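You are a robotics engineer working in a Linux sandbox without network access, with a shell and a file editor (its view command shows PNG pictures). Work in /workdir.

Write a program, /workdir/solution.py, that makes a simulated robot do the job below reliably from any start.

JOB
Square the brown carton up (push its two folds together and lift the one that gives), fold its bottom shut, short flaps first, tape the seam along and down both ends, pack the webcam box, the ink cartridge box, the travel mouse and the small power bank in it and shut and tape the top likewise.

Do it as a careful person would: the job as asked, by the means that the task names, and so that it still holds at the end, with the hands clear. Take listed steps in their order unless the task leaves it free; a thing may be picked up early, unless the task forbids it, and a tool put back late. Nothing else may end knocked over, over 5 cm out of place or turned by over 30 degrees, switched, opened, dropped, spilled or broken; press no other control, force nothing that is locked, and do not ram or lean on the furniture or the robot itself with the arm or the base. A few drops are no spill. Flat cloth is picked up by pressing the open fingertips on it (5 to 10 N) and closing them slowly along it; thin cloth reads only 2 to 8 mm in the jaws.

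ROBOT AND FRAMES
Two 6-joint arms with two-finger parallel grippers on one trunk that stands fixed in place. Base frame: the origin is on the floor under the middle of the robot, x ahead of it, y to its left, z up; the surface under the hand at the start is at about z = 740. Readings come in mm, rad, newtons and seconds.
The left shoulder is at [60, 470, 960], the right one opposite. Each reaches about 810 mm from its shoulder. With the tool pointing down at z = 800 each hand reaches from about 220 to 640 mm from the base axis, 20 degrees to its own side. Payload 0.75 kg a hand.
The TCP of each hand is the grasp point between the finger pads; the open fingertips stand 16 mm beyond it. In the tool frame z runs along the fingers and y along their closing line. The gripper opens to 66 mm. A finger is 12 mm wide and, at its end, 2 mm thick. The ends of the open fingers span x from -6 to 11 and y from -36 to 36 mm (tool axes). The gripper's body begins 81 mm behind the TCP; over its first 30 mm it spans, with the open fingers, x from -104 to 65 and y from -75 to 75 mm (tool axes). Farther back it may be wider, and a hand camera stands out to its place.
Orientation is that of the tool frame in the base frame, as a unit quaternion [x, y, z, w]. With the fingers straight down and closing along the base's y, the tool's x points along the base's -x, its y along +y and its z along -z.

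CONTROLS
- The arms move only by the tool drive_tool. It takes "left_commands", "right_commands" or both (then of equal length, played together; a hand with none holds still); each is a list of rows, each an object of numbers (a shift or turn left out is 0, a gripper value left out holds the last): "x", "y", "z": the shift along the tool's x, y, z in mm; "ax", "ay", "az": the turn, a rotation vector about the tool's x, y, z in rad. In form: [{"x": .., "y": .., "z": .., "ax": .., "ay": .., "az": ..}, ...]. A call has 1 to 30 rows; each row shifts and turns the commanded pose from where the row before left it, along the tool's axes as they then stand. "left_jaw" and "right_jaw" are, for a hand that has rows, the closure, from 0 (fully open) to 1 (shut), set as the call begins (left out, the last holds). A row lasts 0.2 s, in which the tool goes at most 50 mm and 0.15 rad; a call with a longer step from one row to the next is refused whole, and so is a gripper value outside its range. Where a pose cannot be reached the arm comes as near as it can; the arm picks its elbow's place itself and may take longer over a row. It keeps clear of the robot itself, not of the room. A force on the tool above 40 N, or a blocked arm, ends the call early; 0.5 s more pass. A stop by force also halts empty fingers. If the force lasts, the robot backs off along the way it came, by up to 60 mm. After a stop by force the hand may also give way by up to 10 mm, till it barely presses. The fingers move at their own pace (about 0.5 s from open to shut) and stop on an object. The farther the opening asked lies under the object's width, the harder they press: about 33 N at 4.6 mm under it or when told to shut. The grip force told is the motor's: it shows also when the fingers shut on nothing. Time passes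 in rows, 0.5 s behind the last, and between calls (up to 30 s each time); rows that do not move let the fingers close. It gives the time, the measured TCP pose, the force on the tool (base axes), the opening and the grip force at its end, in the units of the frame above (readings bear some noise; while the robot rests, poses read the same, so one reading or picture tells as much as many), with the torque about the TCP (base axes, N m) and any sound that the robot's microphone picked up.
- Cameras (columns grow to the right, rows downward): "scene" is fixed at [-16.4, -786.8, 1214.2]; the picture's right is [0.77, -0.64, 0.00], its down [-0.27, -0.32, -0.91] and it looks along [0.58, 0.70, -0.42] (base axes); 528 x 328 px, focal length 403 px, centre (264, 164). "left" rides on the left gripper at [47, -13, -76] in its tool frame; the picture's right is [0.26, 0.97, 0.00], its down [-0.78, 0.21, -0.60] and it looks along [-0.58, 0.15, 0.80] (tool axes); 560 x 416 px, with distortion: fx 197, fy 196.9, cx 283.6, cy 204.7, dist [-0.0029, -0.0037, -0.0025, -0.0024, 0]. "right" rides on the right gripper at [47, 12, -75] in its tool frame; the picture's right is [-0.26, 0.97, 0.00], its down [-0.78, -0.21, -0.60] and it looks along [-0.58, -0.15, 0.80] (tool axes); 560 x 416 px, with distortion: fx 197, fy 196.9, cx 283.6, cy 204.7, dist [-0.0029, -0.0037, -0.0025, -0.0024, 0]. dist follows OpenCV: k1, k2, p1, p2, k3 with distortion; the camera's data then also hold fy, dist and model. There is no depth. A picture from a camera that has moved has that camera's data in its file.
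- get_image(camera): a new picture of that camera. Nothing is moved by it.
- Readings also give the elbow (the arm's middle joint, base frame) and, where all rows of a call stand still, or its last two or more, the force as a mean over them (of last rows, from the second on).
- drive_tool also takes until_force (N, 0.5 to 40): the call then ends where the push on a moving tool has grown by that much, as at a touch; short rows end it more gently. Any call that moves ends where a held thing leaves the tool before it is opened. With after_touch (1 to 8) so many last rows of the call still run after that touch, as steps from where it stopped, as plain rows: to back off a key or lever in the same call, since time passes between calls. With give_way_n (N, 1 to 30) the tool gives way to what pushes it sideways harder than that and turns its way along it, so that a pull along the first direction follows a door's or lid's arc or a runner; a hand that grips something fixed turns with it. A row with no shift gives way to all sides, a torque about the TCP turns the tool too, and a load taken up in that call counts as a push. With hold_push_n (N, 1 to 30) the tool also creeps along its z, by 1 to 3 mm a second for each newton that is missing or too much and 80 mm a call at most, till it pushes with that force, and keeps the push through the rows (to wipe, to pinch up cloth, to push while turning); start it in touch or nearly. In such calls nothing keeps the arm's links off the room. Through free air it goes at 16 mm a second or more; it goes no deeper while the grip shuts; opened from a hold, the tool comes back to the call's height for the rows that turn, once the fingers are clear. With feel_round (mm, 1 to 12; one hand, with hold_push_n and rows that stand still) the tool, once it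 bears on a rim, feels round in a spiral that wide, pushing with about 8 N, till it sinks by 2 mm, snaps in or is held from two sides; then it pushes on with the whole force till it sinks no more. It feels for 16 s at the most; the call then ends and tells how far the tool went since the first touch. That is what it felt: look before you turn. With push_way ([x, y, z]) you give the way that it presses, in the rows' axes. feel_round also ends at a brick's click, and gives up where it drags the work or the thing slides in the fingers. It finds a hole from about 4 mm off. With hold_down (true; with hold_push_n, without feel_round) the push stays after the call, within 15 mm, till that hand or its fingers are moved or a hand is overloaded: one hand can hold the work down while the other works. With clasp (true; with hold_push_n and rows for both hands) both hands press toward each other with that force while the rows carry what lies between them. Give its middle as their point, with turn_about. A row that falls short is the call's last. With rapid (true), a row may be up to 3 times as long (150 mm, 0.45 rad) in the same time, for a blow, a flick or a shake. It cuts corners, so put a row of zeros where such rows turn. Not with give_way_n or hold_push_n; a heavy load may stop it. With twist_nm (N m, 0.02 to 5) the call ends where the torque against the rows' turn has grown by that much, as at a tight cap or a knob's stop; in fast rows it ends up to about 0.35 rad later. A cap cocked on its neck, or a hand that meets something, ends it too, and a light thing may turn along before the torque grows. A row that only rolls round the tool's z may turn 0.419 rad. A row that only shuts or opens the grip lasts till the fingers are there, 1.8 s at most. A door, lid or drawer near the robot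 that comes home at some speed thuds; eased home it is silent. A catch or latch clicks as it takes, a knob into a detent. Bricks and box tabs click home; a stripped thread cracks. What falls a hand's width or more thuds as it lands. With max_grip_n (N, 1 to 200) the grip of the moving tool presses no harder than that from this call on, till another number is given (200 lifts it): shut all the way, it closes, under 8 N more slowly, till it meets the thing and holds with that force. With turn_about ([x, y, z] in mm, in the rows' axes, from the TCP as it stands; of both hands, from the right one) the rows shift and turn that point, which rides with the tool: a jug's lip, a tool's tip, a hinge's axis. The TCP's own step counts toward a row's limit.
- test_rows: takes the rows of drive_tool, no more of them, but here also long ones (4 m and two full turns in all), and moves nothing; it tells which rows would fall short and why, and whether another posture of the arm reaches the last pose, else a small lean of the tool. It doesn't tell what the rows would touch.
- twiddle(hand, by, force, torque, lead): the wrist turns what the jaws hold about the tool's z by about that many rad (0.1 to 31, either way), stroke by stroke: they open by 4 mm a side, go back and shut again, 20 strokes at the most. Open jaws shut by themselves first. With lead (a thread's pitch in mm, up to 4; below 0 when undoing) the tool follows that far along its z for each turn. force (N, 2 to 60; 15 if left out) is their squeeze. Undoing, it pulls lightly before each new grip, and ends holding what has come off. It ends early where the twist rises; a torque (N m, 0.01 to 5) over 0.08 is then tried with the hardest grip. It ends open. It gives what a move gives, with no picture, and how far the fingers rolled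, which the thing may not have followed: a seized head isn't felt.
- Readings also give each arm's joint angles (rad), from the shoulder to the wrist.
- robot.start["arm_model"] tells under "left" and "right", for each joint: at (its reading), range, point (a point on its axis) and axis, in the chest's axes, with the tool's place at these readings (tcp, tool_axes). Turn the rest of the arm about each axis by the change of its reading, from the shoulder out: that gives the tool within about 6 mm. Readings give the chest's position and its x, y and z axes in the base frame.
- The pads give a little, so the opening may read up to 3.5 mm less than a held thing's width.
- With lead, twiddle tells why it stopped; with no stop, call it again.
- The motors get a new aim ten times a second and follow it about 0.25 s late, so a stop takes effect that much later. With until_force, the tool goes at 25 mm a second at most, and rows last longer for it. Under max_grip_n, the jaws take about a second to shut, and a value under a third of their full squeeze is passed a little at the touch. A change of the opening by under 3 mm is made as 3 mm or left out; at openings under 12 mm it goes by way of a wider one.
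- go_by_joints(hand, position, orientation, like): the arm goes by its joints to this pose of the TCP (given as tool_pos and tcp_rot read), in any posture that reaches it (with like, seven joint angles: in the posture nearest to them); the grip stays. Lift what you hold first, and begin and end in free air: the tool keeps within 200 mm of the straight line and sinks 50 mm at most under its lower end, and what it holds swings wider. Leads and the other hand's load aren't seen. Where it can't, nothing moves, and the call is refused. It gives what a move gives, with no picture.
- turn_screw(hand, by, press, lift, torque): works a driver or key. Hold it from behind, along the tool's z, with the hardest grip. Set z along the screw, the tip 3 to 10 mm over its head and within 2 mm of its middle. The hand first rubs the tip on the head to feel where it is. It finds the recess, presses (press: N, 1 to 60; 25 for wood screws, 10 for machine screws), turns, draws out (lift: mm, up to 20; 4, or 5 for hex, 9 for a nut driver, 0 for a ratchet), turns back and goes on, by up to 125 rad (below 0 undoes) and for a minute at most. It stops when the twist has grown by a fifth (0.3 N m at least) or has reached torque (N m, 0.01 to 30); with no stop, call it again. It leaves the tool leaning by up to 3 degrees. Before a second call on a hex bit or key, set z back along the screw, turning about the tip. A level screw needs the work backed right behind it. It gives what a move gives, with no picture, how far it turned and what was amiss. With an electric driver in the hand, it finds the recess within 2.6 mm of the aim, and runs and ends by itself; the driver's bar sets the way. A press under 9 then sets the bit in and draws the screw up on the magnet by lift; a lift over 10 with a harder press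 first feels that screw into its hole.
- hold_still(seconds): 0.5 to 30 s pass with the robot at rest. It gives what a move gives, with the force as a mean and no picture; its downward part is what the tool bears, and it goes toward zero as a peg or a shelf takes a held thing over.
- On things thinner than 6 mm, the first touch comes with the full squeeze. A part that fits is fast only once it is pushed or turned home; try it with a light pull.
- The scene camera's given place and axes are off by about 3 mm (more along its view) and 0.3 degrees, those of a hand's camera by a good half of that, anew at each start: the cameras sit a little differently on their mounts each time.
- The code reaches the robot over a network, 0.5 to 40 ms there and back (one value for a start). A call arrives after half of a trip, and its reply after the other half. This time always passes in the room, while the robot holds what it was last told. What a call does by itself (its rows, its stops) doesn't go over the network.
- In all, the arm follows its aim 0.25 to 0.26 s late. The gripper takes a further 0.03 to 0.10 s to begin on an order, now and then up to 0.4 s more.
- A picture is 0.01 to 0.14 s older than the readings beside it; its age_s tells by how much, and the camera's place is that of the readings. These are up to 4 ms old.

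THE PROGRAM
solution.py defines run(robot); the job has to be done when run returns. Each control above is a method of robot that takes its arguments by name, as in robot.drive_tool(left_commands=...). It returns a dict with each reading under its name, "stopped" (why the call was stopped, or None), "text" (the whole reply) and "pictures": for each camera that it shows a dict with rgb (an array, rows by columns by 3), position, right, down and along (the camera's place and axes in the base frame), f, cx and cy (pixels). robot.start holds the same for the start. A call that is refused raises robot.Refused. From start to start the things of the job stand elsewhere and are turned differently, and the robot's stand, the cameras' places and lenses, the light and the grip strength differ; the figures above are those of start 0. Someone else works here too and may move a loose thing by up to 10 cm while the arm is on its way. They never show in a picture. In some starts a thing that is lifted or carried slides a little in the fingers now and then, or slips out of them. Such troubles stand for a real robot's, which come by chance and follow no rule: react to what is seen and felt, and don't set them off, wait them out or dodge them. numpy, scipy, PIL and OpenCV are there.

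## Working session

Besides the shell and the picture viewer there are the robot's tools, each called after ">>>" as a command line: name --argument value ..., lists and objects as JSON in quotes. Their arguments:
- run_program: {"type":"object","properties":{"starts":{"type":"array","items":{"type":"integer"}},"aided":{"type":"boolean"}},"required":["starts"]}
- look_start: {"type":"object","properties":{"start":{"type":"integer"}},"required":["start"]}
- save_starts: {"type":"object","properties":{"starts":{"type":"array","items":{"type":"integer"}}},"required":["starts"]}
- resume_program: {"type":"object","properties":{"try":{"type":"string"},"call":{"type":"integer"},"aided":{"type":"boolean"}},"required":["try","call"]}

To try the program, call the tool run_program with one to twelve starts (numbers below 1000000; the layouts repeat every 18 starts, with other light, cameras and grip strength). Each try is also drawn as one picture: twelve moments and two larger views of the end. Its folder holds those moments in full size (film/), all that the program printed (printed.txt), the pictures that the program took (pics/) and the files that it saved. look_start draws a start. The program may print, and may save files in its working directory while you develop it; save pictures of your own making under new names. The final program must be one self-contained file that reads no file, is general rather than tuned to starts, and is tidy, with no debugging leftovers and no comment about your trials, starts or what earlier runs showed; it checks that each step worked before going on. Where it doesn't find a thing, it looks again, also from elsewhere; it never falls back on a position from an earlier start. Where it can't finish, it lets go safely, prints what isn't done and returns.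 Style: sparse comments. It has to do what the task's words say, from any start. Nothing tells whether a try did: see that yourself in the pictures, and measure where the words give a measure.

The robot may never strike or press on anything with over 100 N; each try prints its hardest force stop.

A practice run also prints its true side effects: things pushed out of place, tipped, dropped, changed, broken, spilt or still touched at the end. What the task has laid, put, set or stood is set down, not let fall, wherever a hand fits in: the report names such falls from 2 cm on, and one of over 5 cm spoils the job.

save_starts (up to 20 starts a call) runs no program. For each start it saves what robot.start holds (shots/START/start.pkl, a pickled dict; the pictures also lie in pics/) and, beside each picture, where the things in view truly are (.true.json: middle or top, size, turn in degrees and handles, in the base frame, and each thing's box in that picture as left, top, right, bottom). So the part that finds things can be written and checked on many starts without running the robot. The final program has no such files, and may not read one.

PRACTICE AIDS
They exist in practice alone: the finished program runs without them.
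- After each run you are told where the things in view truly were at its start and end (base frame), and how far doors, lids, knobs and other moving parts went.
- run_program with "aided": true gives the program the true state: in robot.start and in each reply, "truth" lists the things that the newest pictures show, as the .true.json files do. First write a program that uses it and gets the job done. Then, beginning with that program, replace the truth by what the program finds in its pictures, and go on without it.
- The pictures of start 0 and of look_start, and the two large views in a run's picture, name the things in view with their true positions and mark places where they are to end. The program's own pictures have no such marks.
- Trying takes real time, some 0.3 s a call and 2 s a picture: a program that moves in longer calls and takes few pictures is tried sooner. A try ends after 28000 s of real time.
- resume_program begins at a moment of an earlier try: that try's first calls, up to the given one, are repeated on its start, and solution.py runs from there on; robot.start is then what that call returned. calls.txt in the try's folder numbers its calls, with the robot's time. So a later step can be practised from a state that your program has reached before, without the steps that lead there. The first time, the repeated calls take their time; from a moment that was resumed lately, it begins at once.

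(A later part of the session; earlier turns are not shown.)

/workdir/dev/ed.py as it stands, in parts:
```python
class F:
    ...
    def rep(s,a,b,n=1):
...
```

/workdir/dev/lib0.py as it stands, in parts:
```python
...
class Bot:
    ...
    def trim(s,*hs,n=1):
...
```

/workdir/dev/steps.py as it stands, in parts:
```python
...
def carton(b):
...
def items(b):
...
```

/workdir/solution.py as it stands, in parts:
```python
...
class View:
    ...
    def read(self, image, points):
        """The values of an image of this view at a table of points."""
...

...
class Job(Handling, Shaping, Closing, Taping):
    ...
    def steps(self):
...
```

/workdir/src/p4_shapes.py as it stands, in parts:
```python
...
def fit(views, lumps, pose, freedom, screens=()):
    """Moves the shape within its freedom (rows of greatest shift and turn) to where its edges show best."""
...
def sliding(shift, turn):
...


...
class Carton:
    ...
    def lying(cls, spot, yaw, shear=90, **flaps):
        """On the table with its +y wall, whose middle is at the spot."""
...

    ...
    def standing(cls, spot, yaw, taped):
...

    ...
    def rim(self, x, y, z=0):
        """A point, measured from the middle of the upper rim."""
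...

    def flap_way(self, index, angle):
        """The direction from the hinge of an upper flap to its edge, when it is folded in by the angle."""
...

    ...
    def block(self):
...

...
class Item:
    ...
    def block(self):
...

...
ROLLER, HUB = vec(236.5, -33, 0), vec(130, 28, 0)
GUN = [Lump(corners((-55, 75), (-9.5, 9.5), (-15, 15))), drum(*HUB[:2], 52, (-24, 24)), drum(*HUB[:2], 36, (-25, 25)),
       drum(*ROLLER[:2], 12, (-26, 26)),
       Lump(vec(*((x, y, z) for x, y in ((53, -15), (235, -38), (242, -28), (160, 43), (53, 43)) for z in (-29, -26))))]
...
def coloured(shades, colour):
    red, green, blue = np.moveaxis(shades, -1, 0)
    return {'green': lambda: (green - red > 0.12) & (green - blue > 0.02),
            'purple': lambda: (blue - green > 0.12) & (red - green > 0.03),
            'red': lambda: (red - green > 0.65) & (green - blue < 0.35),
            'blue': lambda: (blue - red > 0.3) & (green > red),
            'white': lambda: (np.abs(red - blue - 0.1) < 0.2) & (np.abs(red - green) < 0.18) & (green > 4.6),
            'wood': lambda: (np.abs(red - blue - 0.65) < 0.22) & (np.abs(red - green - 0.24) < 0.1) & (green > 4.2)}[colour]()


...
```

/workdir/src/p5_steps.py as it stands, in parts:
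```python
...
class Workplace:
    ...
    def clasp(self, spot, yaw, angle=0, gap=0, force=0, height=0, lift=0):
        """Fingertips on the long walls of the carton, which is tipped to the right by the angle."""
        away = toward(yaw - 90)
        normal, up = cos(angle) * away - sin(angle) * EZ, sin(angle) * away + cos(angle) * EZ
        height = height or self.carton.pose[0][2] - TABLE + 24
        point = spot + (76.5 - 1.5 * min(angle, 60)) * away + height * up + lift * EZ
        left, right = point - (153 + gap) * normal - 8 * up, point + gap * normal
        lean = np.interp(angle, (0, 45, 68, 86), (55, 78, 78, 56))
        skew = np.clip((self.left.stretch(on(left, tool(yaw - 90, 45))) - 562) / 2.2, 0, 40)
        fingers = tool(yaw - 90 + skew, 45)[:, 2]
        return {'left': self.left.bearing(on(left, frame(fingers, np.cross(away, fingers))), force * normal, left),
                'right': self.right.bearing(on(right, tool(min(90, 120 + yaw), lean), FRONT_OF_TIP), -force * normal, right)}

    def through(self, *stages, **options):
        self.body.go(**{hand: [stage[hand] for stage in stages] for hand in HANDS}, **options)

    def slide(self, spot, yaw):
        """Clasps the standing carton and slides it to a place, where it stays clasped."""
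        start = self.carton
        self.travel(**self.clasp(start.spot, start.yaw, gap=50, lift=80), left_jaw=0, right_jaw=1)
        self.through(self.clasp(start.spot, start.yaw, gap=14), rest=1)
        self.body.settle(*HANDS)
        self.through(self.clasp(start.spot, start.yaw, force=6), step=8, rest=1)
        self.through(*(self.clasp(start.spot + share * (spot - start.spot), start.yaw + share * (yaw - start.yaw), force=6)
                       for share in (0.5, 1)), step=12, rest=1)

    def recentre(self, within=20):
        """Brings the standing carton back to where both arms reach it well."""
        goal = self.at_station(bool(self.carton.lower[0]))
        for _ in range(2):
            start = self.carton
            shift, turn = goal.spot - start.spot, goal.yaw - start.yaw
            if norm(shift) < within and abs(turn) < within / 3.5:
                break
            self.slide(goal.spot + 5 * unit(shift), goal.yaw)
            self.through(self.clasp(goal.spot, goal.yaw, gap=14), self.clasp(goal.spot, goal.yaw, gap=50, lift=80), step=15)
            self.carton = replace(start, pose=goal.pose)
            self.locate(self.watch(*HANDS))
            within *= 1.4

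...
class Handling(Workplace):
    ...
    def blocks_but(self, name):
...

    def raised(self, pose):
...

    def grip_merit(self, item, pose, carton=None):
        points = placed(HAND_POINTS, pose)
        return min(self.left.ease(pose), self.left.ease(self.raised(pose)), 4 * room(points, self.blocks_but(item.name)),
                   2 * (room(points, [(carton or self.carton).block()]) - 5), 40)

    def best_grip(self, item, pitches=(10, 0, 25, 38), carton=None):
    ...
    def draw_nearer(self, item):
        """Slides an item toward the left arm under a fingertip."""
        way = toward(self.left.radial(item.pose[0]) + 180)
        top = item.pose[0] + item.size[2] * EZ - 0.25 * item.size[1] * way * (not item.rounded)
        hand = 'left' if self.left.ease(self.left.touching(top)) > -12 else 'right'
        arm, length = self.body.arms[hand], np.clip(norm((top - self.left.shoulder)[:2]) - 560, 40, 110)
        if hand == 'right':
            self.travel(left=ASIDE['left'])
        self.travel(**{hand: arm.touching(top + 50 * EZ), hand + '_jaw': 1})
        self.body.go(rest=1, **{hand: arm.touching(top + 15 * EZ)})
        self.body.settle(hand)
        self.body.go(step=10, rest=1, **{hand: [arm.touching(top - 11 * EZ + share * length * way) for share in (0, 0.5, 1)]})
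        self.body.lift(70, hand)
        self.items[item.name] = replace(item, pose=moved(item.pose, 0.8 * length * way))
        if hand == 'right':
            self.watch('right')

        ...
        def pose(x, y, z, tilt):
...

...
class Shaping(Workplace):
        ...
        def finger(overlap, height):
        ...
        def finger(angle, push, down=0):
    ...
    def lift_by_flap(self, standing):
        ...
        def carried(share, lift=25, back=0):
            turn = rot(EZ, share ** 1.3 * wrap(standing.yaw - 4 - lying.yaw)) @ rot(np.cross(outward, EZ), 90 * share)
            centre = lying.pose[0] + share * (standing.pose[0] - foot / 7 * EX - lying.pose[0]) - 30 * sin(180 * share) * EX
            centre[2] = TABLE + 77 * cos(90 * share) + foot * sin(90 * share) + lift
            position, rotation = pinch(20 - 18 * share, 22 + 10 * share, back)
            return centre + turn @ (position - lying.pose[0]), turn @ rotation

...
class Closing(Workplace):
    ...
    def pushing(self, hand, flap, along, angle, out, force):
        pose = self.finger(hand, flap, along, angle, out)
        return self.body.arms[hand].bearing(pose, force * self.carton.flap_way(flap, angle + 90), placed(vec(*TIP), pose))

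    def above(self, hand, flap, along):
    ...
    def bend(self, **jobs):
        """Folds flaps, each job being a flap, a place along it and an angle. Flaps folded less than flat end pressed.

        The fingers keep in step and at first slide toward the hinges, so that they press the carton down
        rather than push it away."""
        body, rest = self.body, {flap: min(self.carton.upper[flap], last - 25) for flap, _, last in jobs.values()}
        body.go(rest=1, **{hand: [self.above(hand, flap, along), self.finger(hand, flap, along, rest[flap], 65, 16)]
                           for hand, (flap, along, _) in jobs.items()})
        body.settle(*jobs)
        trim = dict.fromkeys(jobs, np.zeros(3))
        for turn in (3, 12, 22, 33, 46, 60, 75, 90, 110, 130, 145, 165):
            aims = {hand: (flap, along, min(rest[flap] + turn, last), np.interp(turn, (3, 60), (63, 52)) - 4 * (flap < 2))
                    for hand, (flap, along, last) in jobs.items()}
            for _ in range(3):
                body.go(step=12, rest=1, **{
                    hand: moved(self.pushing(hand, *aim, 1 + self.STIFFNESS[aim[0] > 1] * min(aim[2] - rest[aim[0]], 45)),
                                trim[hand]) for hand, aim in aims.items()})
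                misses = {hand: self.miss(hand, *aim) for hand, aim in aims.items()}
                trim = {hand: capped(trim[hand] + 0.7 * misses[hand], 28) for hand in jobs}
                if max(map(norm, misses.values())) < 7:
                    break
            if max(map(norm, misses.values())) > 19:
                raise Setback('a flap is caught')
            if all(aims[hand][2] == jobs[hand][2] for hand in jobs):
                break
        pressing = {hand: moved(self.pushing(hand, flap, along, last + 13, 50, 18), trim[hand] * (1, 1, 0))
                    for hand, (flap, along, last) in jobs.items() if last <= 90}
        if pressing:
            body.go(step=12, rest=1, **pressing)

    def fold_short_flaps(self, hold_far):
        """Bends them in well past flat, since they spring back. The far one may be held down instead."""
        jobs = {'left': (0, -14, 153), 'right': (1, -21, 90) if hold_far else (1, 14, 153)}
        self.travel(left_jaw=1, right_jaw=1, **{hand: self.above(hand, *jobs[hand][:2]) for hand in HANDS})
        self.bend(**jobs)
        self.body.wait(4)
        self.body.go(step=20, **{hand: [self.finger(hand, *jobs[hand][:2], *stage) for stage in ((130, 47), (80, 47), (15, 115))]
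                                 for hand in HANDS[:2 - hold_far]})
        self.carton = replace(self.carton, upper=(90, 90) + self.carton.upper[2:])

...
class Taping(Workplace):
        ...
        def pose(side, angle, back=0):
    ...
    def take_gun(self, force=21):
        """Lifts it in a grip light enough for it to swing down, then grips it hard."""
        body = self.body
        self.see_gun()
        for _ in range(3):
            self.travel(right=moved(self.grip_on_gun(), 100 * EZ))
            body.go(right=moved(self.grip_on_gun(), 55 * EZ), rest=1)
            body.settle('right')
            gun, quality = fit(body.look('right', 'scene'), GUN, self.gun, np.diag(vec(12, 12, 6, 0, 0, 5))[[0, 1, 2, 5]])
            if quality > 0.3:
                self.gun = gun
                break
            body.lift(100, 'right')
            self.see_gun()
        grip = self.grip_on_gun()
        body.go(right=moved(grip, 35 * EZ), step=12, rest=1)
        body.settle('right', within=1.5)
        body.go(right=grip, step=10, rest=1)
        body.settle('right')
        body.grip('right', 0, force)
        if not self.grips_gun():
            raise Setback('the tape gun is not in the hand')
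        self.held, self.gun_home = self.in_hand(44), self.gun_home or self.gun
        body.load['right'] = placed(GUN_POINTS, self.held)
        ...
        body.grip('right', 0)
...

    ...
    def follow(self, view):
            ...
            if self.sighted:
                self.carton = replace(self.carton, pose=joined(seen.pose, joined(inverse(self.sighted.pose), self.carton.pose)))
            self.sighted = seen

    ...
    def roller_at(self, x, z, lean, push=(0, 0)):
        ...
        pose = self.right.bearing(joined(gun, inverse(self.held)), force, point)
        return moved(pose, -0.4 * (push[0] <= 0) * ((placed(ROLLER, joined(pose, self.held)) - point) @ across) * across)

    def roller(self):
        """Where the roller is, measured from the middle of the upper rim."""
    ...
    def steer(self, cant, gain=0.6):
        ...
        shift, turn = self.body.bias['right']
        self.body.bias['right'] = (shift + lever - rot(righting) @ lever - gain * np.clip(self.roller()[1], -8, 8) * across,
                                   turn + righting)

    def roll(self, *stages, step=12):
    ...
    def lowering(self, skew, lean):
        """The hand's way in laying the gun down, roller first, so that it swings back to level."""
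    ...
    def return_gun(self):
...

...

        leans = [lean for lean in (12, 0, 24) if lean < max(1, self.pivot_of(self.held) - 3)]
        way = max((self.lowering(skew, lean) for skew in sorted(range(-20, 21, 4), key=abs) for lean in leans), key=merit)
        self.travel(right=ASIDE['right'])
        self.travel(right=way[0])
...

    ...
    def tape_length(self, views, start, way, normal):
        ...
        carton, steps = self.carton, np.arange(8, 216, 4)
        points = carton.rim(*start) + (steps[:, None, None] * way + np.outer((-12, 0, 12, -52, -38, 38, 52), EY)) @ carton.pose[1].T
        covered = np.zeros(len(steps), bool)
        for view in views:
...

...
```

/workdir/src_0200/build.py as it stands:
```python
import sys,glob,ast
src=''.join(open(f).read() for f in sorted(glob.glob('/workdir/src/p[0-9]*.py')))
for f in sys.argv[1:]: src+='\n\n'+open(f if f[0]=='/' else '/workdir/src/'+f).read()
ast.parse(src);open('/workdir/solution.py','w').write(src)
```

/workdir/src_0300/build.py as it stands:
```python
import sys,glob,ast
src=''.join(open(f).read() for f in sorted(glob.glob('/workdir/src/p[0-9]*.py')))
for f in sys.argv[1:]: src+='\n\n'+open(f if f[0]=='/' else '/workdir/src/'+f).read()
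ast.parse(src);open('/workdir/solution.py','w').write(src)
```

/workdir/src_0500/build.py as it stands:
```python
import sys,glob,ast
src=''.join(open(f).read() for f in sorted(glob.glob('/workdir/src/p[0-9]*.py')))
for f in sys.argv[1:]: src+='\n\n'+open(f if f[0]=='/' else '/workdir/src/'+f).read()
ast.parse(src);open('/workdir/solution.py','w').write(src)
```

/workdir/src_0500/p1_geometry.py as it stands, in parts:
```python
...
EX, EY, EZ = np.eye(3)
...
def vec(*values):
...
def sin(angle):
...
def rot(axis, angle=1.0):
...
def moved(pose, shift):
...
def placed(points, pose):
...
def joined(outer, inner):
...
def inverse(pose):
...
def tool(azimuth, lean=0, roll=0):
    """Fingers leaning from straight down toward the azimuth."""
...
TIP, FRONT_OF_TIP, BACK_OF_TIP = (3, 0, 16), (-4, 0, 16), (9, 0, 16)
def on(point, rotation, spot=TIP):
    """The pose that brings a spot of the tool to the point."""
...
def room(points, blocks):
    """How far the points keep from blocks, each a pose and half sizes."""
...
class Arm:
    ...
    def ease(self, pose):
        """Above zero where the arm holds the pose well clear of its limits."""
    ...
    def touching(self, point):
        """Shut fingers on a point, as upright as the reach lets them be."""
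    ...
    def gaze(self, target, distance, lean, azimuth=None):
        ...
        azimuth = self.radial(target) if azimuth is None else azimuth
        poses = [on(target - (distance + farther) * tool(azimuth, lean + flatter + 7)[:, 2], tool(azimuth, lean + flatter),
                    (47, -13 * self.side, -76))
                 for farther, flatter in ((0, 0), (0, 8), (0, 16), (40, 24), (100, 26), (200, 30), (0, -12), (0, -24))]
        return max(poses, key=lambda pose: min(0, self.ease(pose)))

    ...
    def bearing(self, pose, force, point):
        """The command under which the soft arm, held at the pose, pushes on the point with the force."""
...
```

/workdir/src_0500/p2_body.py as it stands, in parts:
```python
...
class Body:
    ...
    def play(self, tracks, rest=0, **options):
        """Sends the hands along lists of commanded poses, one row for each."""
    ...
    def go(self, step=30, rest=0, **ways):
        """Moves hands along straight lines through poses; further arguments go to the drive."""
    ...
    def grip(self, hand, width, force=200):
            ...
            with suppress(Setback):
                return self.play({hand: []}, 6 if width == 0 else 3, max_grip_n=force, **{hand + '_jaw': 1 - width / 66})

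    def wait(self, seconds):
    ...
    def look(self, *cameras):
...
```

```bash
cd /workdir && export OMP_NUM_THREADS=1 OPENBLAS_NUM_THREADS=1 && cat > /tmp/e1.py <<'EOF'
exec(open('dev/ed.py').read())
with F('src/p1_geometry.py') as f:
    f.rep('''        poses = [on(target - (distance + farther) * tool(azimuth, lean + flatter + 7)[:, 2], tool(azimuth, lean + flatter),
                    (47, -13 * self.side, -76))
''','''        poses = [on(target - (distance + farther) * tool(azimuth, lean + flatter + 7)[:, 2],
                    tool(azimuth, lean + flatter), (47, -13 * self.side, -76))
''')
with F('src/p2_body.py') as f:
    f.rep('''                return self.play({hand: []}, 6 if width == 0 else 3, max_grip_n=force, **{hand + '_jaw': 1 - width / 66})
''','''                return self.play({hand: []}, 3 if width else 6, max_grip_n=force, **{hand + '_jaw': 1 - width / 66})
''')
with F('src/p4_shapes.py') as f:
    f.rep('''            'wood': lambda: (np.abs(red - blue - 0.65) < 0.22) & (np.abs(red - green - 0.24) < 0.1) & (green > 4.2)}[colour]()
''','''            'wood': lambda: (np.abs(red - blue - 0.65) < 0.22) & (np.abs(red - green - 0.24) < 0.1) & (green > 4.2),
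            }[colour]()
''')
with F('src/p5_steps.py') as f:
    f.rep('''                'right': self.right.bearing(on(right, tool(min(90, 120 + yaw), lean), FRONT_OF_TIP), -force * normal, right)}
''','''                'right': self.right.bearing(on(right, tool(min(90, 120 + yaw), lean), FRONT_OF_TIP), -force * normal,
                                            right)}
''')
    f.rep('''        self.through(*(self.clasp(start.spot + share * (spot - start.spot), start.yaw + share * (yaw - start.yaw), force=6)
                       for share in (0.5, 1)), step=12, rest=1)
''','''        self.through(self.clasp((start.spot + spot) / 2, (start.yaw + yaw) / 2, force=6),
                     self.clasp(spot, yaw, force=6), step=12, rest=1)
''')
    f.rep('''            self.through(self.clasp(goal.spot, goal.yaw, gap=14), self.clasp(goal.spot, goal.yaw, gap=50, lift=80), step=15)
''','''            self.through(self.clasp(goal.spot, goal.yaw, gap=14), self.clasp(goal.spot, goal.yaw, gap=50, lift=80),
                         step=15)
''')
    f.rep('''        return min(self.left.ease(pose), self.left.ease(self.raised(pose)), 4 * room(points, self.blocks_but(item.name)),
                   2 * (room(points, [(carton or self.carton).block()]) - 5), 40)
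''','''        return min(self.left.ease(pose), self.left.ease(self.raised(pose)), 40,
                   4 * room(points, self.blocks_but(item.name)),
                   2 * (room(points, [(carton or self.carton).block()]) - 5))
''')
    f.rep('''        self.body.go(step=10, rest=1, **{hand: [arm.touching(top - 11 * EZ + share * length * way) for share in (0, 0.5, 1)]})
''','''        self.body.go(step=10, rest=1,
                     **{hand: [arm.touching(top - 11 * EZ + share * length * way) for share in (0, 0.5, 1)]})
''')
    f.rep('''            centre = lying.pose[0] + share * (standing.pose[0] - foot / 7 * EX - lying.pose[0]) - 30 * sin(180 * share) * EX
''','''            centre = lying.pose[0] + share * (standing.pose[0] - foot / 7 * EX - lying.pose[0])
            centre[0] -= 30 * sin(180 * share)
''')
    f.rep('''        return self.body.arms[hand].bearing(pose, force * self.carton.flap_way(flap, angle + 90), placed(vec(*TIP), pose))
''','''        push = force * self.carton.flap_way(flap, angle + 90)
        return self.body.arms[hand].bearing(pose, push, placed(vec(*TIP), pose))
''')
    f.rep('''            aims = {hand: (flap, along, min(rest[flap] + turn, last), np.interp(turn, (3, 60), (63, 52)) - 4 * (flap < 2))
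                    for hand, (flap, along, last) in jobs.items()}
            for _ in range(3):
                body.go(step=12, rest=1, **{
                    hand: moved(self.pushing(hand, *aim, 1 + self.STIFFNESS[aim[0] > 1] * min(aim[2] - rest[aim[0]], 45)),
                                trim[hand]) for hand, aim in aims.items()})
''','''            out = np.interp(turn, (3, 60), (63, 52))
            aims = {hand: (flap, along, min(rest[flap] + turn, last), out - 4 * (flap < 2))
                    for hand, (flap, along, last) in jobs.items()}
            forces = {hand: 1 + self.STIFFNESS[flap > 1] * min(angle - rest[flap], 45)
                      for hand, (flap, _, angle, _) in aims.items()}
            for _ in range(3):
                body.go(step=12, rest=1, **{hand: moved(self.pushing(hand, *aims[hand], forces[hand]), trim[hand])
                                            for hand in jobs})
''')
    f.rep('''        self.body.go(step=20, **{hand: [self.finger(hand, *jobs[hand][:2], *stage) for stage in ((130, 47), (80, 47), (15, 115))]
''','''        stages = (130, 47), (80, 47), (15, 115)
        self.body.go(step=20, **{hand: [self.finger(hand, *jobs[hand][:2], *stage) for stage in stages]
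''')
    f.rep('''            gun, quality = fit(body.look('right', 'scene'), GUN, self.gun, np.diag(vec(12, 12, 6, 0, 0, 5))[[0, 1, 2, 5]])
''','''            gun, quality = fit(body.look('right', 'scene'), GUN, self.gun, np.insert(sliding(12, 5), 2, np.r_[6 * EZ, 0, 0, 0], 0))
''') if 0 else f.rep('''            gun, quality = fit(body.look('right', 'scene'), GUN, self.gun, np.diag(vec(12, 12, 6, 0, 0, 5))[[0, 1, 2, 5]])
''','''            freedom = np.diag(vec(12, 12, 6, 0, 0, 5))[[0, 1, 2, 5]]
            gun, quality = fit(body.look('right', 'scene'), GUN, self.gun, freedom)
''')
    f.rep('''                self.carton = replace(self.carton, pose=joined(seen.pose, joined(inverse(self.sighted.pose), self.carton.pose)))
''','''                change = joined(seen.pose, inverse(self.sighted.pose))
                self.carton = replace(self.carton, pose=joined(change, self.carton.pose))
''')
    f.rep('''        return moved(pose, -0.4 * (push[0] <= 0) * ((placed(ROLLER, joined(pose, self.held)) - point) @ across) * across)
''','''        aside = (placed(ROLLER, joined(pose, self.held)) - point) @ across
        return moved(pose, -0.4 * (push[0] <= 0) * aside * across)
''')
    f.rep('''        self.body.bias['right'] = (shift + lever - rot(righting) @ lever - gain * np.clip(self.roller()[1], -8, 8) * across,
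                                   turn + righting)
''','''        shift = shift + lever - rot(righting) @ lever - gain * np.clip(self.roller()[1], -8, 8) * across
        self.body.bias['right'] = shift, turn + righting
''')
    f.rep('''        way = max((self.lowering(skew, lean) for skew in sorted(range(-20, 21, 4), key=abs) for lean in leans), key=merit)
''','''        way = max((self.lowering(*choice) for choice in product(sorted(range(-20, 21, 4), key=abs), leans)), key=merit)
''')
    f.rep('''        points = carton.rim(*start) + (steps[:, None, None] * way + np.outer((-12, 0, 12, -52, -38, 38, 52), EY)) @ carton.pose[1].T
''','''        lanes = np.outer((-12, 0, 12, -52, -38, 38, 52), EY)
        points = carton.rim(*start) + (steps[:, None, None] * way + lanes) @ carton.pose[1].T
''')
EOF
python /tmp/e1.py; awk 'length>120{print FILENAME": "FNR": "length}' src/p*.py; python dev/smoke.py 2>&1 | tail -5; python src/build.py; tail -5 solution.py; rm -rf src_0615; cp -r src src_0615
```

```text
Setback: the travel mouse is not found
Setback: the travel mouse is not found
Setback: no further try is left
Not done: clearing room for the carton, squaring the carton up, standing it bottom up, shutting and taping its bottom, laying it on its side, standing it on its bottom, packing it, shutting and taping its top, putting the tape gun back

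        print('Not done: ' + ', '.join(name for name, _ in steps) if steps else 'The job is done.')


def run(robot):
    Job(robot).run()
```

```bash
cd /workdir && export OMP_NUM_THREADS=1 OPENBLAS_NUM_THREADS=1 && cat dev/smoke.py | head -40; python src/mk.py; python dev/smoke.py 2>&1 | tail -5; python src/build.py; tail -3 solution.py
```

```text
"""runs solution.py on a fake robot: recorded survey, then kinematics with blank-ish pictures"""
LIB=1
exec(open('/workdir/dev/dry2.py').read())
import runpy
d=pickle.load(open('/workdir/runs/057_start17/data.pkl','rb'));S={s['n']:s for s in d['shots']}
class Fake(Kin):
    n=0;w=50;Refused=KeyError
    def get_image(s,camera):
        s.n+=1;x=S.get(s.n) or [x for x in S.values() if x['camera']==camera][-1];p=dict(x['pic']);p['rgb']=cv2.imdecode(p['rgb'],1)
        return dict(pictures={camera:p},truth=[dict(t,name=k) for k,t in x['T'].items()],text='',stopped=None)
    def drive_tool(s,**k):
        s.n+=1;r=Kin.drive_tool(s,**k)
        if s.n+1 in S: s.r=r=S[s.n+1]['reply']
        return r
os.makedirs('/tmp/smoke',exist_ok=True);os.chdir('/tmp/smoke');os.system('rm -f *')
runpy.run_path('/workdir/solution.py')['run'](Fake(S[1]['reply']))
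print(open('log.txt').read()[-1500:] if os.path.exists('log.txt') else '')
  183 30s SETBACK the travel mouse is not found @ clear_table:1200 search_item:1066
    true [ 445.1 -229.5  746.2] yaw -78.0 tilt 1 sh 2 up [0, 0, 0, 0] lo [0, 0, 0, 0]
GAVE UP clear
end call 191 clock 30.1 real 56


def run(robot):
    Job(robot).run()
```

>>> run_program --starts '[108,109,110,111,112,113,114,115,116,117,118,119]'

```text
start 108: the program ran to its end; ended at 1084 s after 702 calls; force stops 0; side effects: none; picture: runs/091_start108/film.png
truly, at the start (base frame, mm): brown carton middle [432.0, -212.0, 742.0], turned -89.0 degrees; webcam box middle [571.0, 35.0, 765.0], turned 45.0 degrees; brown carton inside top [387.0, -213.0, 818.0], turned -89.0 degrees; ink cartridge box middle [605.0, 148.0, 764.0], turned -34.0 degrees; travel mouse middle [428.0, -31.0, 756.0], turned 2.0 degrees; small power bank middle [442.0, 138.0, 751.0], turned -98.0 degrees; brown carton back wall middle [435.0, -361.0, 751.0], turned to 178.0 degrees (shut 90.0, open 0.0); brown carton back bottom flap middle [346.0, -363.0, 751.0], turned to 0.0 degrees (shut 90.0, open 0.0); brown carton left wall middle [431.0, -176.0, 748.0], turned to 2.0 degrees (shut 90.0, open 0.0); brown carton front bottom flap middle [343.0, -213.0, 742.0], turned to 0.0 degrees (shut 90.0, open 0.0); brown carton left bottom flap middle [346.0, -178.0, 748.0], turned to 0.0 degrees (shut 90.0, open 0.0); brown carton right wall middle [436.0, -397.0, 744.0], turned to 2.0 degrees (shut 90.0, open 0.0); brown carton back top flap middle [524.0, -359.0, 751.0], turned to 0.0 degrees (shut 90.0, open 0.0); brown carton right bottom flap middle [351.0, -398.0, 744.0], turned to -0.0 degrees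 (shut 90.0, open 0.0); brown carton front top flap middle [520.0, -210.0, 742.0], turned to 0.0 degrees (shut 90.0, open 0.0); brown carton left top flap middle [516.0, -175.0, 748.0], turned to 0.0 degrees (shut 90.0, open 0.0)
truly, at the end (base frame, mm): brown carton middle [399.0, 3.0, 792.0], turned -30.0 degrees; blue tape gun middle [491.0, -560.0, 769.0], turned -2.0 degrees; brown carton left top flap middle [299.0, -27.0, 839.0], turned to 90.0 degrees (shut 90.0, open 0.0); brown carton left wall middle [265.0, -9.0, 792.0], turned to 88.4 degrees (shut 90.0, open 0.0); brown carton front top flap middle [380.0, -30.0, 843.0], turned to 90.3 degrees (shut 90.0, open 0.0); brown carton back top flap middle [345.0, -99.0, 843.0], turned to 90.3 degrees (shut 90.0, open 0.0); black power plug middle [517.0, -809.0, 746.0], turned -90.0 degrees; black power lead middle [422.0, -840.0, 743.0]; brown carton right top flap middle [426.0, -102.0, 839.0], turned to 90.0 degrees (shut 90.0, open 0.0); brown carton back wall middle [326.0, -133.0, 792.0], turned to 91.6 degrees (shut 90.0, open 0.0); black power plug middle [517.0, -871.0, 746.0], turned -90.0 degrees
truly, parts that move: brown carton back wall turns from 90 (shut) to 0 (open) degrees: 178 at the start, 46.5 to 178 on the way, 91.6 at the end; brown carton back bottom flap turns from 90 (shut) to 0 (open) degrees: 0 at the start, -10.7 to 90.4 on the way, 90 at the end; brown carton left wall turns from 90 (shut) to 0 (open) degrees: 2 at the start, 2 to 133.5 on the way, 88.4 at the end; brown carton front bottom flap turns from 90 (shut) to 0 (open) degrees: 0 at the start, 0 to 90.4 on the way, 90 at the end; brown carton left bottom flap turns from 90 (shut) to 0 (open) degrees: 0 at the start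, 0 to 149.2 on the way, 89.7 at the end; brown carton right wall turns from 90 (shut) to 0 (open) degrees: 2 at the start, 2 to 133.5 on the way, 88.4 at the end; brown carton back top flap turns from 90 (shut) to 0 (open) degrees: 0 at the start, -11.7 to 90.3 on the way, 90.3 at the end; brown carton right bottom flap turns from 90 (shut) to 0 (open) degrees: -0 at the start, -0 to 154.3 on the way, 89.7 at the end
The job is done.

start 109: the program ran to its end; ended at 1425 s after 871 calls; force stops 1, the hardest at 47 N; side effects: spares bank on the floor; picture: runs/091_start109/film.png
truly, at the start (base frame, mm): brown carton middle [420.0, -216.0, 742.0], turned -55.0 degrees; webcam box middle [617.0, 78.0, 765.0], turned 76.0 degrees; brown carton inside top [384.0, -241.0, 818.0], turned -55.0 degrees; ink cartridge box middle [528.0, 145.0, 764.0], turned 119.0 degrees; travel mouse middle [489.0, 10.0, 756.0], turned -97.0 degrees; small power bank middle [328.0, 130.0, 751.0], turned 38.0 degrees; brown carton left wall middle [400.0, -187.0, 748.0], turned to 2.0 degrees (shut 90.0, open 0.0); brown carton left bottom flap middle [331.0, -235.0, 748.0], turned to 0.0 degrees (shut 90.0, open 0.0); brown carton front bottom flap middle [347.0, -266.0, 742.0], turned to 0.0 degrees (shut 90.0, open 0.0); brown carton back wall middle [506.0, -339.0, 751.0], turned to 178.0 degrees (shut 90.0, open 0.0); brown carton left top flap middle [470.0, -139.0, 748.0], turned to 0.0 degrees (shut 90.0, open 0.0); brown carton front top flap middle [494.0, -165.0, 742.0], turned to 0.0 degrees (shut 90.0, open 0.0); brown carton back bottom flap middle [432.0, -390.0, 751.0], turned to 0.0 degrees (shut 90.0, open 0.0); brown carton back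 top flap middle [579.0, -289.0, 751.0], turned to 0.0 degrees (shut 90.0, open 0.0); brown carton right wall middle [526.0, -368.0, 744.0], turned to 2.0 degrees (shut 90.0, open 0.0); brown carton right bottom flap middle [456.0, -416.0, 744.0], turned to -0.0 degrees (shut 90.0, open 0.0)
truly, at the end (base frame, mm): brown carton middle [404.0, 51.0, 792.0], turned -28.0 degrees; webcam box middle [406.0, -58.0, 772.0], turned 61.0 degrees; brown carton inside top [368.0, -16.0, 748.0], turned -28.0 degrees; ink cartridge box middle [348.0, -25.0, 768.0], turned 61.0 degrees; travel mouse middle [412.0, -63.0, 814.0], turned 154.0 degrees; brown carton back top flap middle [335.0, -87.0, 881.0], turned to -1.3 degrees (shut 90.0, open 0.0); brown carton right top flap middle [468.0, -70.0, 877.0], turned to -0.0 degrees (shut 90.0, open 0.0); brown carton front top flap middle [403.0, 51.0, 881.0], turned to 1.1 degrees (shut 90.0, open 0.0); blue tape gun middle [522.0, -614.0, 769.0], turned 11.0 degrees; brown carton left top flap middle [271.0, 35.0, 877.0], turned to 0.0 degrees (shut 90.0, open 0.0); brown carton back wall middle [335.0, -86.0, 792.0], turned to 91.8 degrees (shut 90.0, open 0.0); brown carton right wall middle [468.0, -70.0, 792.0], turned to 88.2 degrees (shut 90.0, open 0.0)
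truly, parts that move: brown carton left wall turns from 90 (shut) to 0 (open) degrees: 2 at the start, 2 to 135 on the way, 88.2 at the end; brown carton left bottom flap turns from 90 (shut) to 0 (open) degrees: 0 at the start, 0 to 149.7 on the way, 89.9 at the end; brown carton front bottom flap turns from 90 (shut) to 0 (open) degrees: 0 at the start, -4.3 to 90.4 on the way, 90.2 at the end; brown carton back wall turns from 90 (shut) to 0 (open) degrees: 178 at the start, 45 to 178 on the way, 91.8 at the end; brown carton left top flap turns from 90 (shut) to 0 (open) degrees: 0 at the start, 0 to 0 on the way, 0 at the end; brown carton front top flap turns from 90 (shut) to 0 (open) degrees: 0 at the start, -0.9 to 3.7 on the way, 1.1 at the end; brown carton back bottom flap turns from 90 (shut) to 0 (open) degrees: 0 at the start, -11.5 to 90.4 on the way, 90 at the end; brown carton back top flap turns from 90 (shut) to 0 (open) degrees: 0 at the start, -13.1 to 2.3 on the way, -1.3 at the end
Setback: stopped in row 5 (left hand): the force on the tool passed its limit at 47 N (the readings are from after the stop); the commanded pose is now the measured one
Setback: the small power bank could not be gripped
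Setback: the small power bank is not seen in the carton
Setback: the small power bank is not seen in the carton
Setback: the small power bank is not seen in the carton
Setback: the small power bank could not be gripped
Setback: the small power bank is not seen in the carton
Setback: no further try is left
Not done: packing it, shutting and taping its top, putting the tape gun back

start 110: the program ran to its end; ended at 1431 s after 992 calls; force stops 3, the hardest at 43 N; side effects: none; picture: runs/091_start110/film.png
truly, at the start (base frame, mm): webcam box middle [545.0, 74.0, 765.0], turned -62.0 degrees; brown carton inside top [436.0, -98.0, 818.0], turned -105.0 degrees; ink cartridge box middle [310.0, -6.0, 764.0], turned -108.0 degrees; travel mouse middle [412.0, 89.0, 756.0], turned -114.0 degrees; small power bank middle [632.0, 205.0, 751.0], turned 37.0 degrees; brown carton back bottom flap middle [354.0, -231.0, 751.0], turned to 0.0 degrees (shut 90.0, open 0.0); brown carton front bottom flap middle [394.0, -86.0, 742.0], turned to 0.0 degrees (shut 90.0, open 0.0); brown carton left bottom flap middle [407.0, -53.0, 748.0], turned to 0.0 degrees (shut 90.0, open 0.0); brown carton back wall middle [440.0, -254.0, 751.0], turned to 178.0 degrees (shut 90.0, open 0.0); brown carton left wall middle [489.0, -76.0, 748.0], turned to 2.0 degrees (shut 90.0, open 0.0); brown carton back top flap middle [525.0, -278.0, 751.0], turned to 0.0 degrees (shut 90.0, open 0.0); brown carton front top flap middle [565.0, -133.0, 742.0], turned to 0.0 degrees (shut 90.0, open 0.0); brown carton left top flap middle [571.0, -98.0, 748.0], turned to 0.0 degrees (shut 90.0, open 0.0)
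truly, at the end (base frame, mm): brown carton middle [409.0, 2.0, 792.0], turned -28.0 degrees; travel mouse middle [410.0, -112.0, 814.0], turned 153.0 degrees; small power bank middle [351.0, -79.0, 803.0], turned -118.0 degrees; blue tape gun middle [499.0, -572.0, 769.0], turned 107.0 degrees; folded red t-shirt middle [470.0, 570.0, 771.0], turned -89.0 degrees; brown carton back top flap middle [358.0, -102.0, 844.0], turned to 89.3 degrees (shut 90.0, open 0.0); brown carton right top flap middle [438.0, -103.0, 839.0], turned to 90.0 degrees (shut 90.0, open 0.0); folded cream t-shirt middle [473.0, 574.0, 750.0], turned -91.0 degrees; brown carton back wall middle [340.0, -136.0, 792.0], turned to 91.9 degrees (shut 90.0, open 0.0); brown carton right wall middle [473.0, -120.0, 792.0], turned to 88.1 degrees (shut 90.0, open 0.0); brown carton front top flap middle [390.0, -32.0, 843.0], turned to 90.3 degrees (shut 90.0, open 0.0)
truly, parts that move: brown carton back bottom flap turns from 90 (shut) to 0 (open) degrees: 0 at the start, -11.4 to 90.4 on the way, 90 at the end; brown carton front bottom flap turns from 90 (shut) to 0 (open) degrees: 0 at the start, 0 to 90.4 on the way, 90 at the end; brown carton left bottom flap turns from 90 (shut) to 0 (open) degrees: 0 at the start, 0 to 147 on the way, 89.7 at the end; brown carton back wall turns from 90 (shut) to 0 (open) degrees: 178 at the start, 45 to 178 on the way, 91.9 at the end; brown carton left wall turns from 90 (shut) to 0 (open) degrees: 2 at the start, 2 to 135 on the way, 88.1 at the end; brown carton back top flap turns from 90 (shut) to 0 (open) degrees: 0 at the start, -12.8 to 90.3 on the way, 89.3 at the end; brown carton front top flap turns from 90 (shut) to 0 (open) degrees: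 0 at the start, 0 to 90.4 on the way, 90.3 at the end; brown carton left top flap turns from 90 (shut) to 0 (open) degrees: 0 at the start, 0 to 150.8 on the way, 90 at the end
Setback: the tape does not take
Setback: the tape gun is not in the hand
Setback: stopped in row 2 (right hand): the force on the tool passed its limit at 43 N (the readings are from after the stop); the commanded pose is now the measured one
Setback: the tape gun is not in the hand
Setback: stopped in row 2 (right hand): the force on the tool passed its limit at 43 N (the readings are from after the stop); the commanded pose is now the measured one
Setback: the tape gun is not in the hand
Setback: stopped in row 2 (right hand): the force on the tool passed its limit at 40 N (the readings are from after the stop); the commanded pose is now the measured one
Setback: no further try is left
Not done: shutting and taping its top, putting the tape gun back

start 111: the program ran to its end; ended at 1234 s after 833 calls; force stops 0; side effects: none; picture: runs/091_start111/film.png
truly, at the start (base frame, mm): brown carton middle [443.0, -309.0, 742.0], turned -68.0 degrees; webcam box middle [380.0, -76.0, 765.0], turned 39.0 degrees; brown carton inside top [402.0, -325.0, 818.0], turned -68.0 degrees; ink cartridge box middle [496.0, 39.0, 764.0], turned 60.0 degrees; travel mouse middle [546.0, -101.0, 756.0], turned -38.0 degrees; small power bank middle [367.0, 50.0, 751.0], turned -72.0 degrees; brown carton back bottom flap middle [416.0, -481.0, 751.0], turned to 0.0 degrees (shut 90.0, open 0.0); brown carton front bottom flap middle [361.0, -342.0, 742.0], turned to 0.0 degrees (shut 90.0, open 0.0); brown carton right bottom flap middle [433.0, -512.0, 744.0], turned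 to -0.0 degrees (shut 90.0, open 0.0); brown carton left bottom flap middle [351.0, -308.0, 748.0], turned to 0.0 degrees (shut 90.0, open 0.0); brown carton back wall middle [499.0, -448.0, 751.0], turned to 178.0 degrees (shut 90.0, open 0.0); brown carton right wall middle [512.0, -481.0, 744.0], turned to 2.0 degrees (shut 90.0, open 0.0); brown carton left wall middle [430.0, -276.0, 748.0], turned to 2.0 degrees (shut 90.0, open 0.0); brown carton back top flap middle [581.0, -416.0, 751.0], turned to 0.0 degrees (shut 90.0, open 0.0); brown carton left top flap middle [509.0, -245.0, 748.0], turned to 0.0 degrees (shut 90.0, open 0.0); blue tape gun middle [510.0, -731.0, 769.0], turned 28.0 degrees
truly, at the end (base frame, mm): brown carton middle [417.0, 9.0, 792.0], turned -30.0 degrees; blue tape gun middle [510.0, -734.0, 769.0], turned 29.0 degrees; brown carton left top flap middle [318.0, -22.0, 839.0], turned to 90.0 degrees (shut 90.0, open 0.0); brown carton left wall middle [284.0, -4.0, 792.0], turned to 87.9 degrees (shut 90.0, open 0.0); brown carton front top flap middle [398.0, -25.0, 843.0], turned to 90.3 degrees (shut 90.0, open 0.0); black power plug middle [567.0, -909.0, 746.0], turned -90.0 degrees; black power lead middle [472.0, -940.0, 743.0]; brown carton back top flap middle [365.0, -94.0, 843.0], turned to 90.3 degrees (shut 90.0, open 0.0); black power plug middle [567.0, -971.0, 746.0], turned -90.0 degrees; brown carton back wall middle [346.0, -127.0, 792.0], turned to 92.1 degrees (shut 90.0, open 0.0); yellow network plug middle [568.0, -1039.0, 746.0], turned -90.0 degrees; yellow network lead middle [437.0, -1070.0, 743.0]; power backup switch middle [706.0, -1055.0, 811.0], turned to -11.0 degrees (shut -11.0, open 11.0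)
truly, parts that move: brown carton back bottom flap turns from 90 (shut) to 0 (open) degrees: 0 at the start, -13 to 90.3 on the way, 90.1 at the end; brown carton front bottom flap turns from 90 (shut) to 0 (open) degrees: 0 at the start, 0 to 90.3 on the way, 90 at the end; brown carton right bottom flap turns from 90 (shut) to 0 (open) degrees: -0 at the start, -0 to 152.9 on the way, 89.7 at the end; brown carton left bottom flap turns from 90 (shut) to 0 (open) degrees: 0 at the start, 0 to 149.7 on the way, 89.7 at the end; brown carton back wall turns from 90 (shut) to 0 (open) degrees: 178 at the start, 45 to 178 on the way, 92.1 at the end; brown carton right wall turns from 90 (shut) to 0 (open) degrees: 2 at the start, 2 to 135 on the way, 87.9 at the end; brown carton left wall turns from 90 (shut) to 0 (open) degrees: 2 at the start, 2 to 135 on the way, 87.9 at the end; brown carton back top flap turns from 90 (shut) to 0 (open) degrees: 0 at the start, -12.9 to 90.3 on the way, 90.3 at the end
Setback: a flap is caught
Setback: the long flaps have not folded
The job is done.

start 112: the program ran to its end; ended at 311 s after 192 calls; force stops 0; side effects: none; picture: runs/091_start112/film.png
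truly, at the start (base frame, mm): brown carton middle [410.0, -169.0, 742.0], turned -103.0 degrees; webcam box middle [596.0, 143.0, 765.0], turned 161.0 degrees; brown carton inside top [366.0, -159.0, 818.0], turned -103.0 degrees; ink cartridge box middle [443.0, 174.0, 764.0], turned 15.0 degrees; travel mouse middle [478.0, 58.0, 756.0], turned 117.0 degrees; small power bank middle [306.0, 55.0, 751.0], turned -76.0 degrees; brown carton back wall middle [377.0, -315.0, 751.0], turned to 178.0 degrees (shut 90.0, open 0.0); brown carton left wall middle [418.0, -134.0, 748.0], turned to 2.0 degrees (shut 90.0, open 0.0); brown carton back top flap middle [464.0, -335.0, 751.0], turned to 0.0 degrees (shut 90.0, open 0.0); brown carton front top flap middle [497.0, -188.0, 742.0], turned to 0.0 degrees (shut 90.0, open 0.0); brown carton left top flap middle [501.0, -153.0, 748.0], turned to 0.0 degrees (shut 90.0, open 0.0); brown carton back bottom flap middle [290.0, -295.0, 751.0], turned to 0.0 degrees (shut 90.0, open 0.0); brown carton front bottom flap middle [323.0, -149.0, 742.0], turned to 0.0 degrees (shut 90.0, open 0.0); brown carton left bottom flap middle [335.0, -116.0, 748.0], turned to 0.0 degrees (shut 90.0, open 0.0); leaflet middle [756.0, -180.0, 873.0], turned -108.0 degrees; blue tape gun middle [457.0, -543.0, 769.0], turned -10.0 degrees
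truly, at the end (base frame, mm): brown carton middle [394.0, -85.0, 742.0], turned -87.0 degrees; webcam box middle [596.0, 143.0, 765.0], turned 161.0 degrees; ink cartridge box middle [427.0, 349.0, 764.0], turned -90.0 degrees; travel mouse middle [522.0, 352.0, 756.0], turned 2.0 degrees; brown carton right wall middle [400.0, -202.0, 818.0], turned to 85.8 degrees (shut 90.0, open 0.0); brown carton right bottom flap middle [315.0, -207.0, 818.0], turned to -0.0 degrees (shut 90.0, open 0.0); brown carton right top flap middle [484.0, -198.0, 818.0], turned to 0.0 degrees (shut 90.0, open 0.0); blue tape gun middle [457.0, -543.0, 769.0], turned -10.0 degrees; brown carton back wall middle [394.0, -96.0, 895.0], turned to 94.2 degrees (shut 90.0, open 0.0); brown carton back bottom flap middle [305.0, -101.0, 895.0], turned to 0.0 degrees (shut 90.0, open 0.0); brown carton back top flap middle [483.0, -92.0, 895.0], turned to 0.0 degrees (shut 90.0, open 0.0); brown carton left wall middle [388.0, 21.0, 819.0], turned to 85.8 degrees (shut 90.0, open 0.0); brown carton left bottom flap middle [303.0, 17.0, 819.0], turned to 0.0 degrees (shut 90.0, open 0.0)
truly, parts that move: brown carton back wall turns from 90 (shut) to 0 (open) degrees: 178 at the start, 45 to 178 on the way, 94.2 at the end; brown carton left wall turns from 90 (shut) to 0 (open) degrees: 2 at the start, 2 to 135 on the way, 85.8 at the end; brown carton back top flap turns from 90 (shut) to 0 (open) degrees: 0 at the start, 0 to 0 on the way, 0 at the end; brown carton front top flap turns from 90 (shut) to 0 (open) degrees: 0 at the start, 0 to 0.3 on the way, 0.3 at the end; brown carton left top flap turns from 90 (shut) to 0 (open) degrees: 0 at the start, 0 to 0 on the way, 0 at the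 end; brown carton back bottom flap turns from 90 (shut) to 0 (open) degrees: 0 at the start, 0 to 0 on the way, 0 at the end; brown carton front bottom flap turns from 90 (shut) to 0 (open) degrees: 0 at the start, 0 to 0.1 on the way, 0.1 at the end; brown carton left bottom flap turns from 90 (shut) to 0 (open) degrees: 0 at the start, 0 to 0 on the way, 0 at the end
Setback: the carton is not as expected
Setback: the carton is not as expected
Setback: the carton is not as expected
Setback: the carton is not as expected
Setback: the carton is not as expected
Setback: the carton is not as expected
Setback: no further try is left
Not done: squaring the carton up, standing it bottom up, shutting and taping its bottom, laying it on its side, standing it on its bottom, packing it, shutting and taping its top, putting the tape gun back

start 113: the program ran to its end; ended at 993 s after 672 calls; force stops 0; side effects: none; picture: runs/091_start113/film.png
truly, at the start (base frame, mm): brown carton middle [429.0, -121.0, 742.0], turned -125.0 degrees; webcam box middle [457.0, 139.0, 765.0], turned -104.0 degrees; brown carton inside top [392.0, -95.0, 818.0], turned -125.0 degrees; ink cartridge box middle [392.0, 235.0, 764.0], turned -160.0 degrees; travel mouse middle [282.0, 93.0, 756.0], turned 174.0 degrees; small power bank middle [296.0, 213.0, 751.0], turned -91.0 degrees; brown carton back bottom flap middle [270.0, -192.0, 751.0], turned to 0.0 degrees (shut 90.0, open 0.0); brown carton front bottom flap middle [356.0, -70.0, 742.0], turned to 0.0 degrees (shut 90.0, open 0.0); brown carton left bottom flap middle [380.0, -43.0, 748.0], turned to 0.0 degrees (shut 90.0, open 0.0); brown carton back wall middle [342.0, -243.0, 751.0],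 turned to 178.0 degrees (shut 90.0, open 0.0); brown carton left wall middle [449.0, -92.0, 748.0], turned to 2.0 degrees (shut 90.0, open 0.0); brown carton right bottom flap middle [253.0, -223.0, 744.0], turned to -0.0 degrees (shut 90.0, open 0.0); brown carton back top flap middle [415.0, -295.0, 751.0], turned to 0.0 degrees (shut 90.0, open 0.0); brown carton front top flap middle [501.0, -172.0, 742.0], turned to 0.0 degrees (shut 90.0, open 0.0); brown carton left top flap middle [518.0, -141.0, 748.0], turned to 0.0 degrees (shut 90.0, open 0.0); leaflet middle [695.0, -103.0, 873.0], turned -104.0 degrees
truly, at the end (base frame, mm): brown carton middle [394.0, 13.0, 792.0], turned -29.0 degrees; blue tape gun middle [424.0, -490.0, 769.0], turned 25.0 degrees; brown carton left top flap middle [295.0, -19.0, 839.0], turned to 90.2 degrees (shut 90.0, open 0.0); brown carton left wall middle [261.0, -2.0, 792.0], turned to 88.3 degrees (shut 90.0, open 0.0); brown carton front top flap middle [375.0, -21.0, 843.0], turned to 90.3 degrees (shut 90.0, open 0.0); black power plug middle [467.0, -709.0, 746.0], turned -90.0 degrees; brown carton back top flap middle [342.0, -91.0, 843.0], turned to 90.3 degrees (shut 90.0, open 0.0); black power lead middle [372.0, -740.0, 743.0]; black power plug middle [467.0, -771.0, 746.0], turned -90.0 degrees; brown carton back wall middle [324.0, -124.0, 792.0], turned to 91.7 degrees (shut 90.0, open 0.0); yellow network plug middle [468.0, -839.0, 746.0], turned -90.0 degrees; brown carton right wall middle [457.0, -110.0, 792.0], turned to 88.3 degrees (shut 90.0, open 0.0)
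truly, parts that move: brown carton back bottom flap turns from 90 (shut) to 0 (open) degrees: 0 at the start, -13.1 to 90.4 on the way, 90.1 at the end; brown carton front bottom flap turns from 90 (shut) to 0 (open) degrees: 0 at the start, -4.6 to 90.4 on the way, 90.1 at the end; brown carton left bottom flap turns from 90 (shut) to 0 (open) degrees: 0 at the start, 0 to 150.4 on the way, 89.8 at the end; brown carton back wall turns from 90 (shut) to 0 (open) degrees: 178 at the start, 45 to 178 on the way, 91.7 at the end; brown carton left wall turns from 90 (shut) to 0 (open) degrees: 2 at the start, 2 to 135 on the way, 88.3 at the end; brown carton right bottom flap turns from 90 (shut) to 0 (open) degrees: -0 at the start, -0 to 150 on the way, 89.7 at the end; brown carton back top flap turns from 90 (shut) to 0 (open) degrees: 0 at the start, -13.3 to 90.4 on the way, 90.3 at the end; brown carton front top flap turns from 90 (shut) to 0 (open) degrees: 0 at the start, -0.8 to 90.4 on the way, 90.3 at the end
The job is done.

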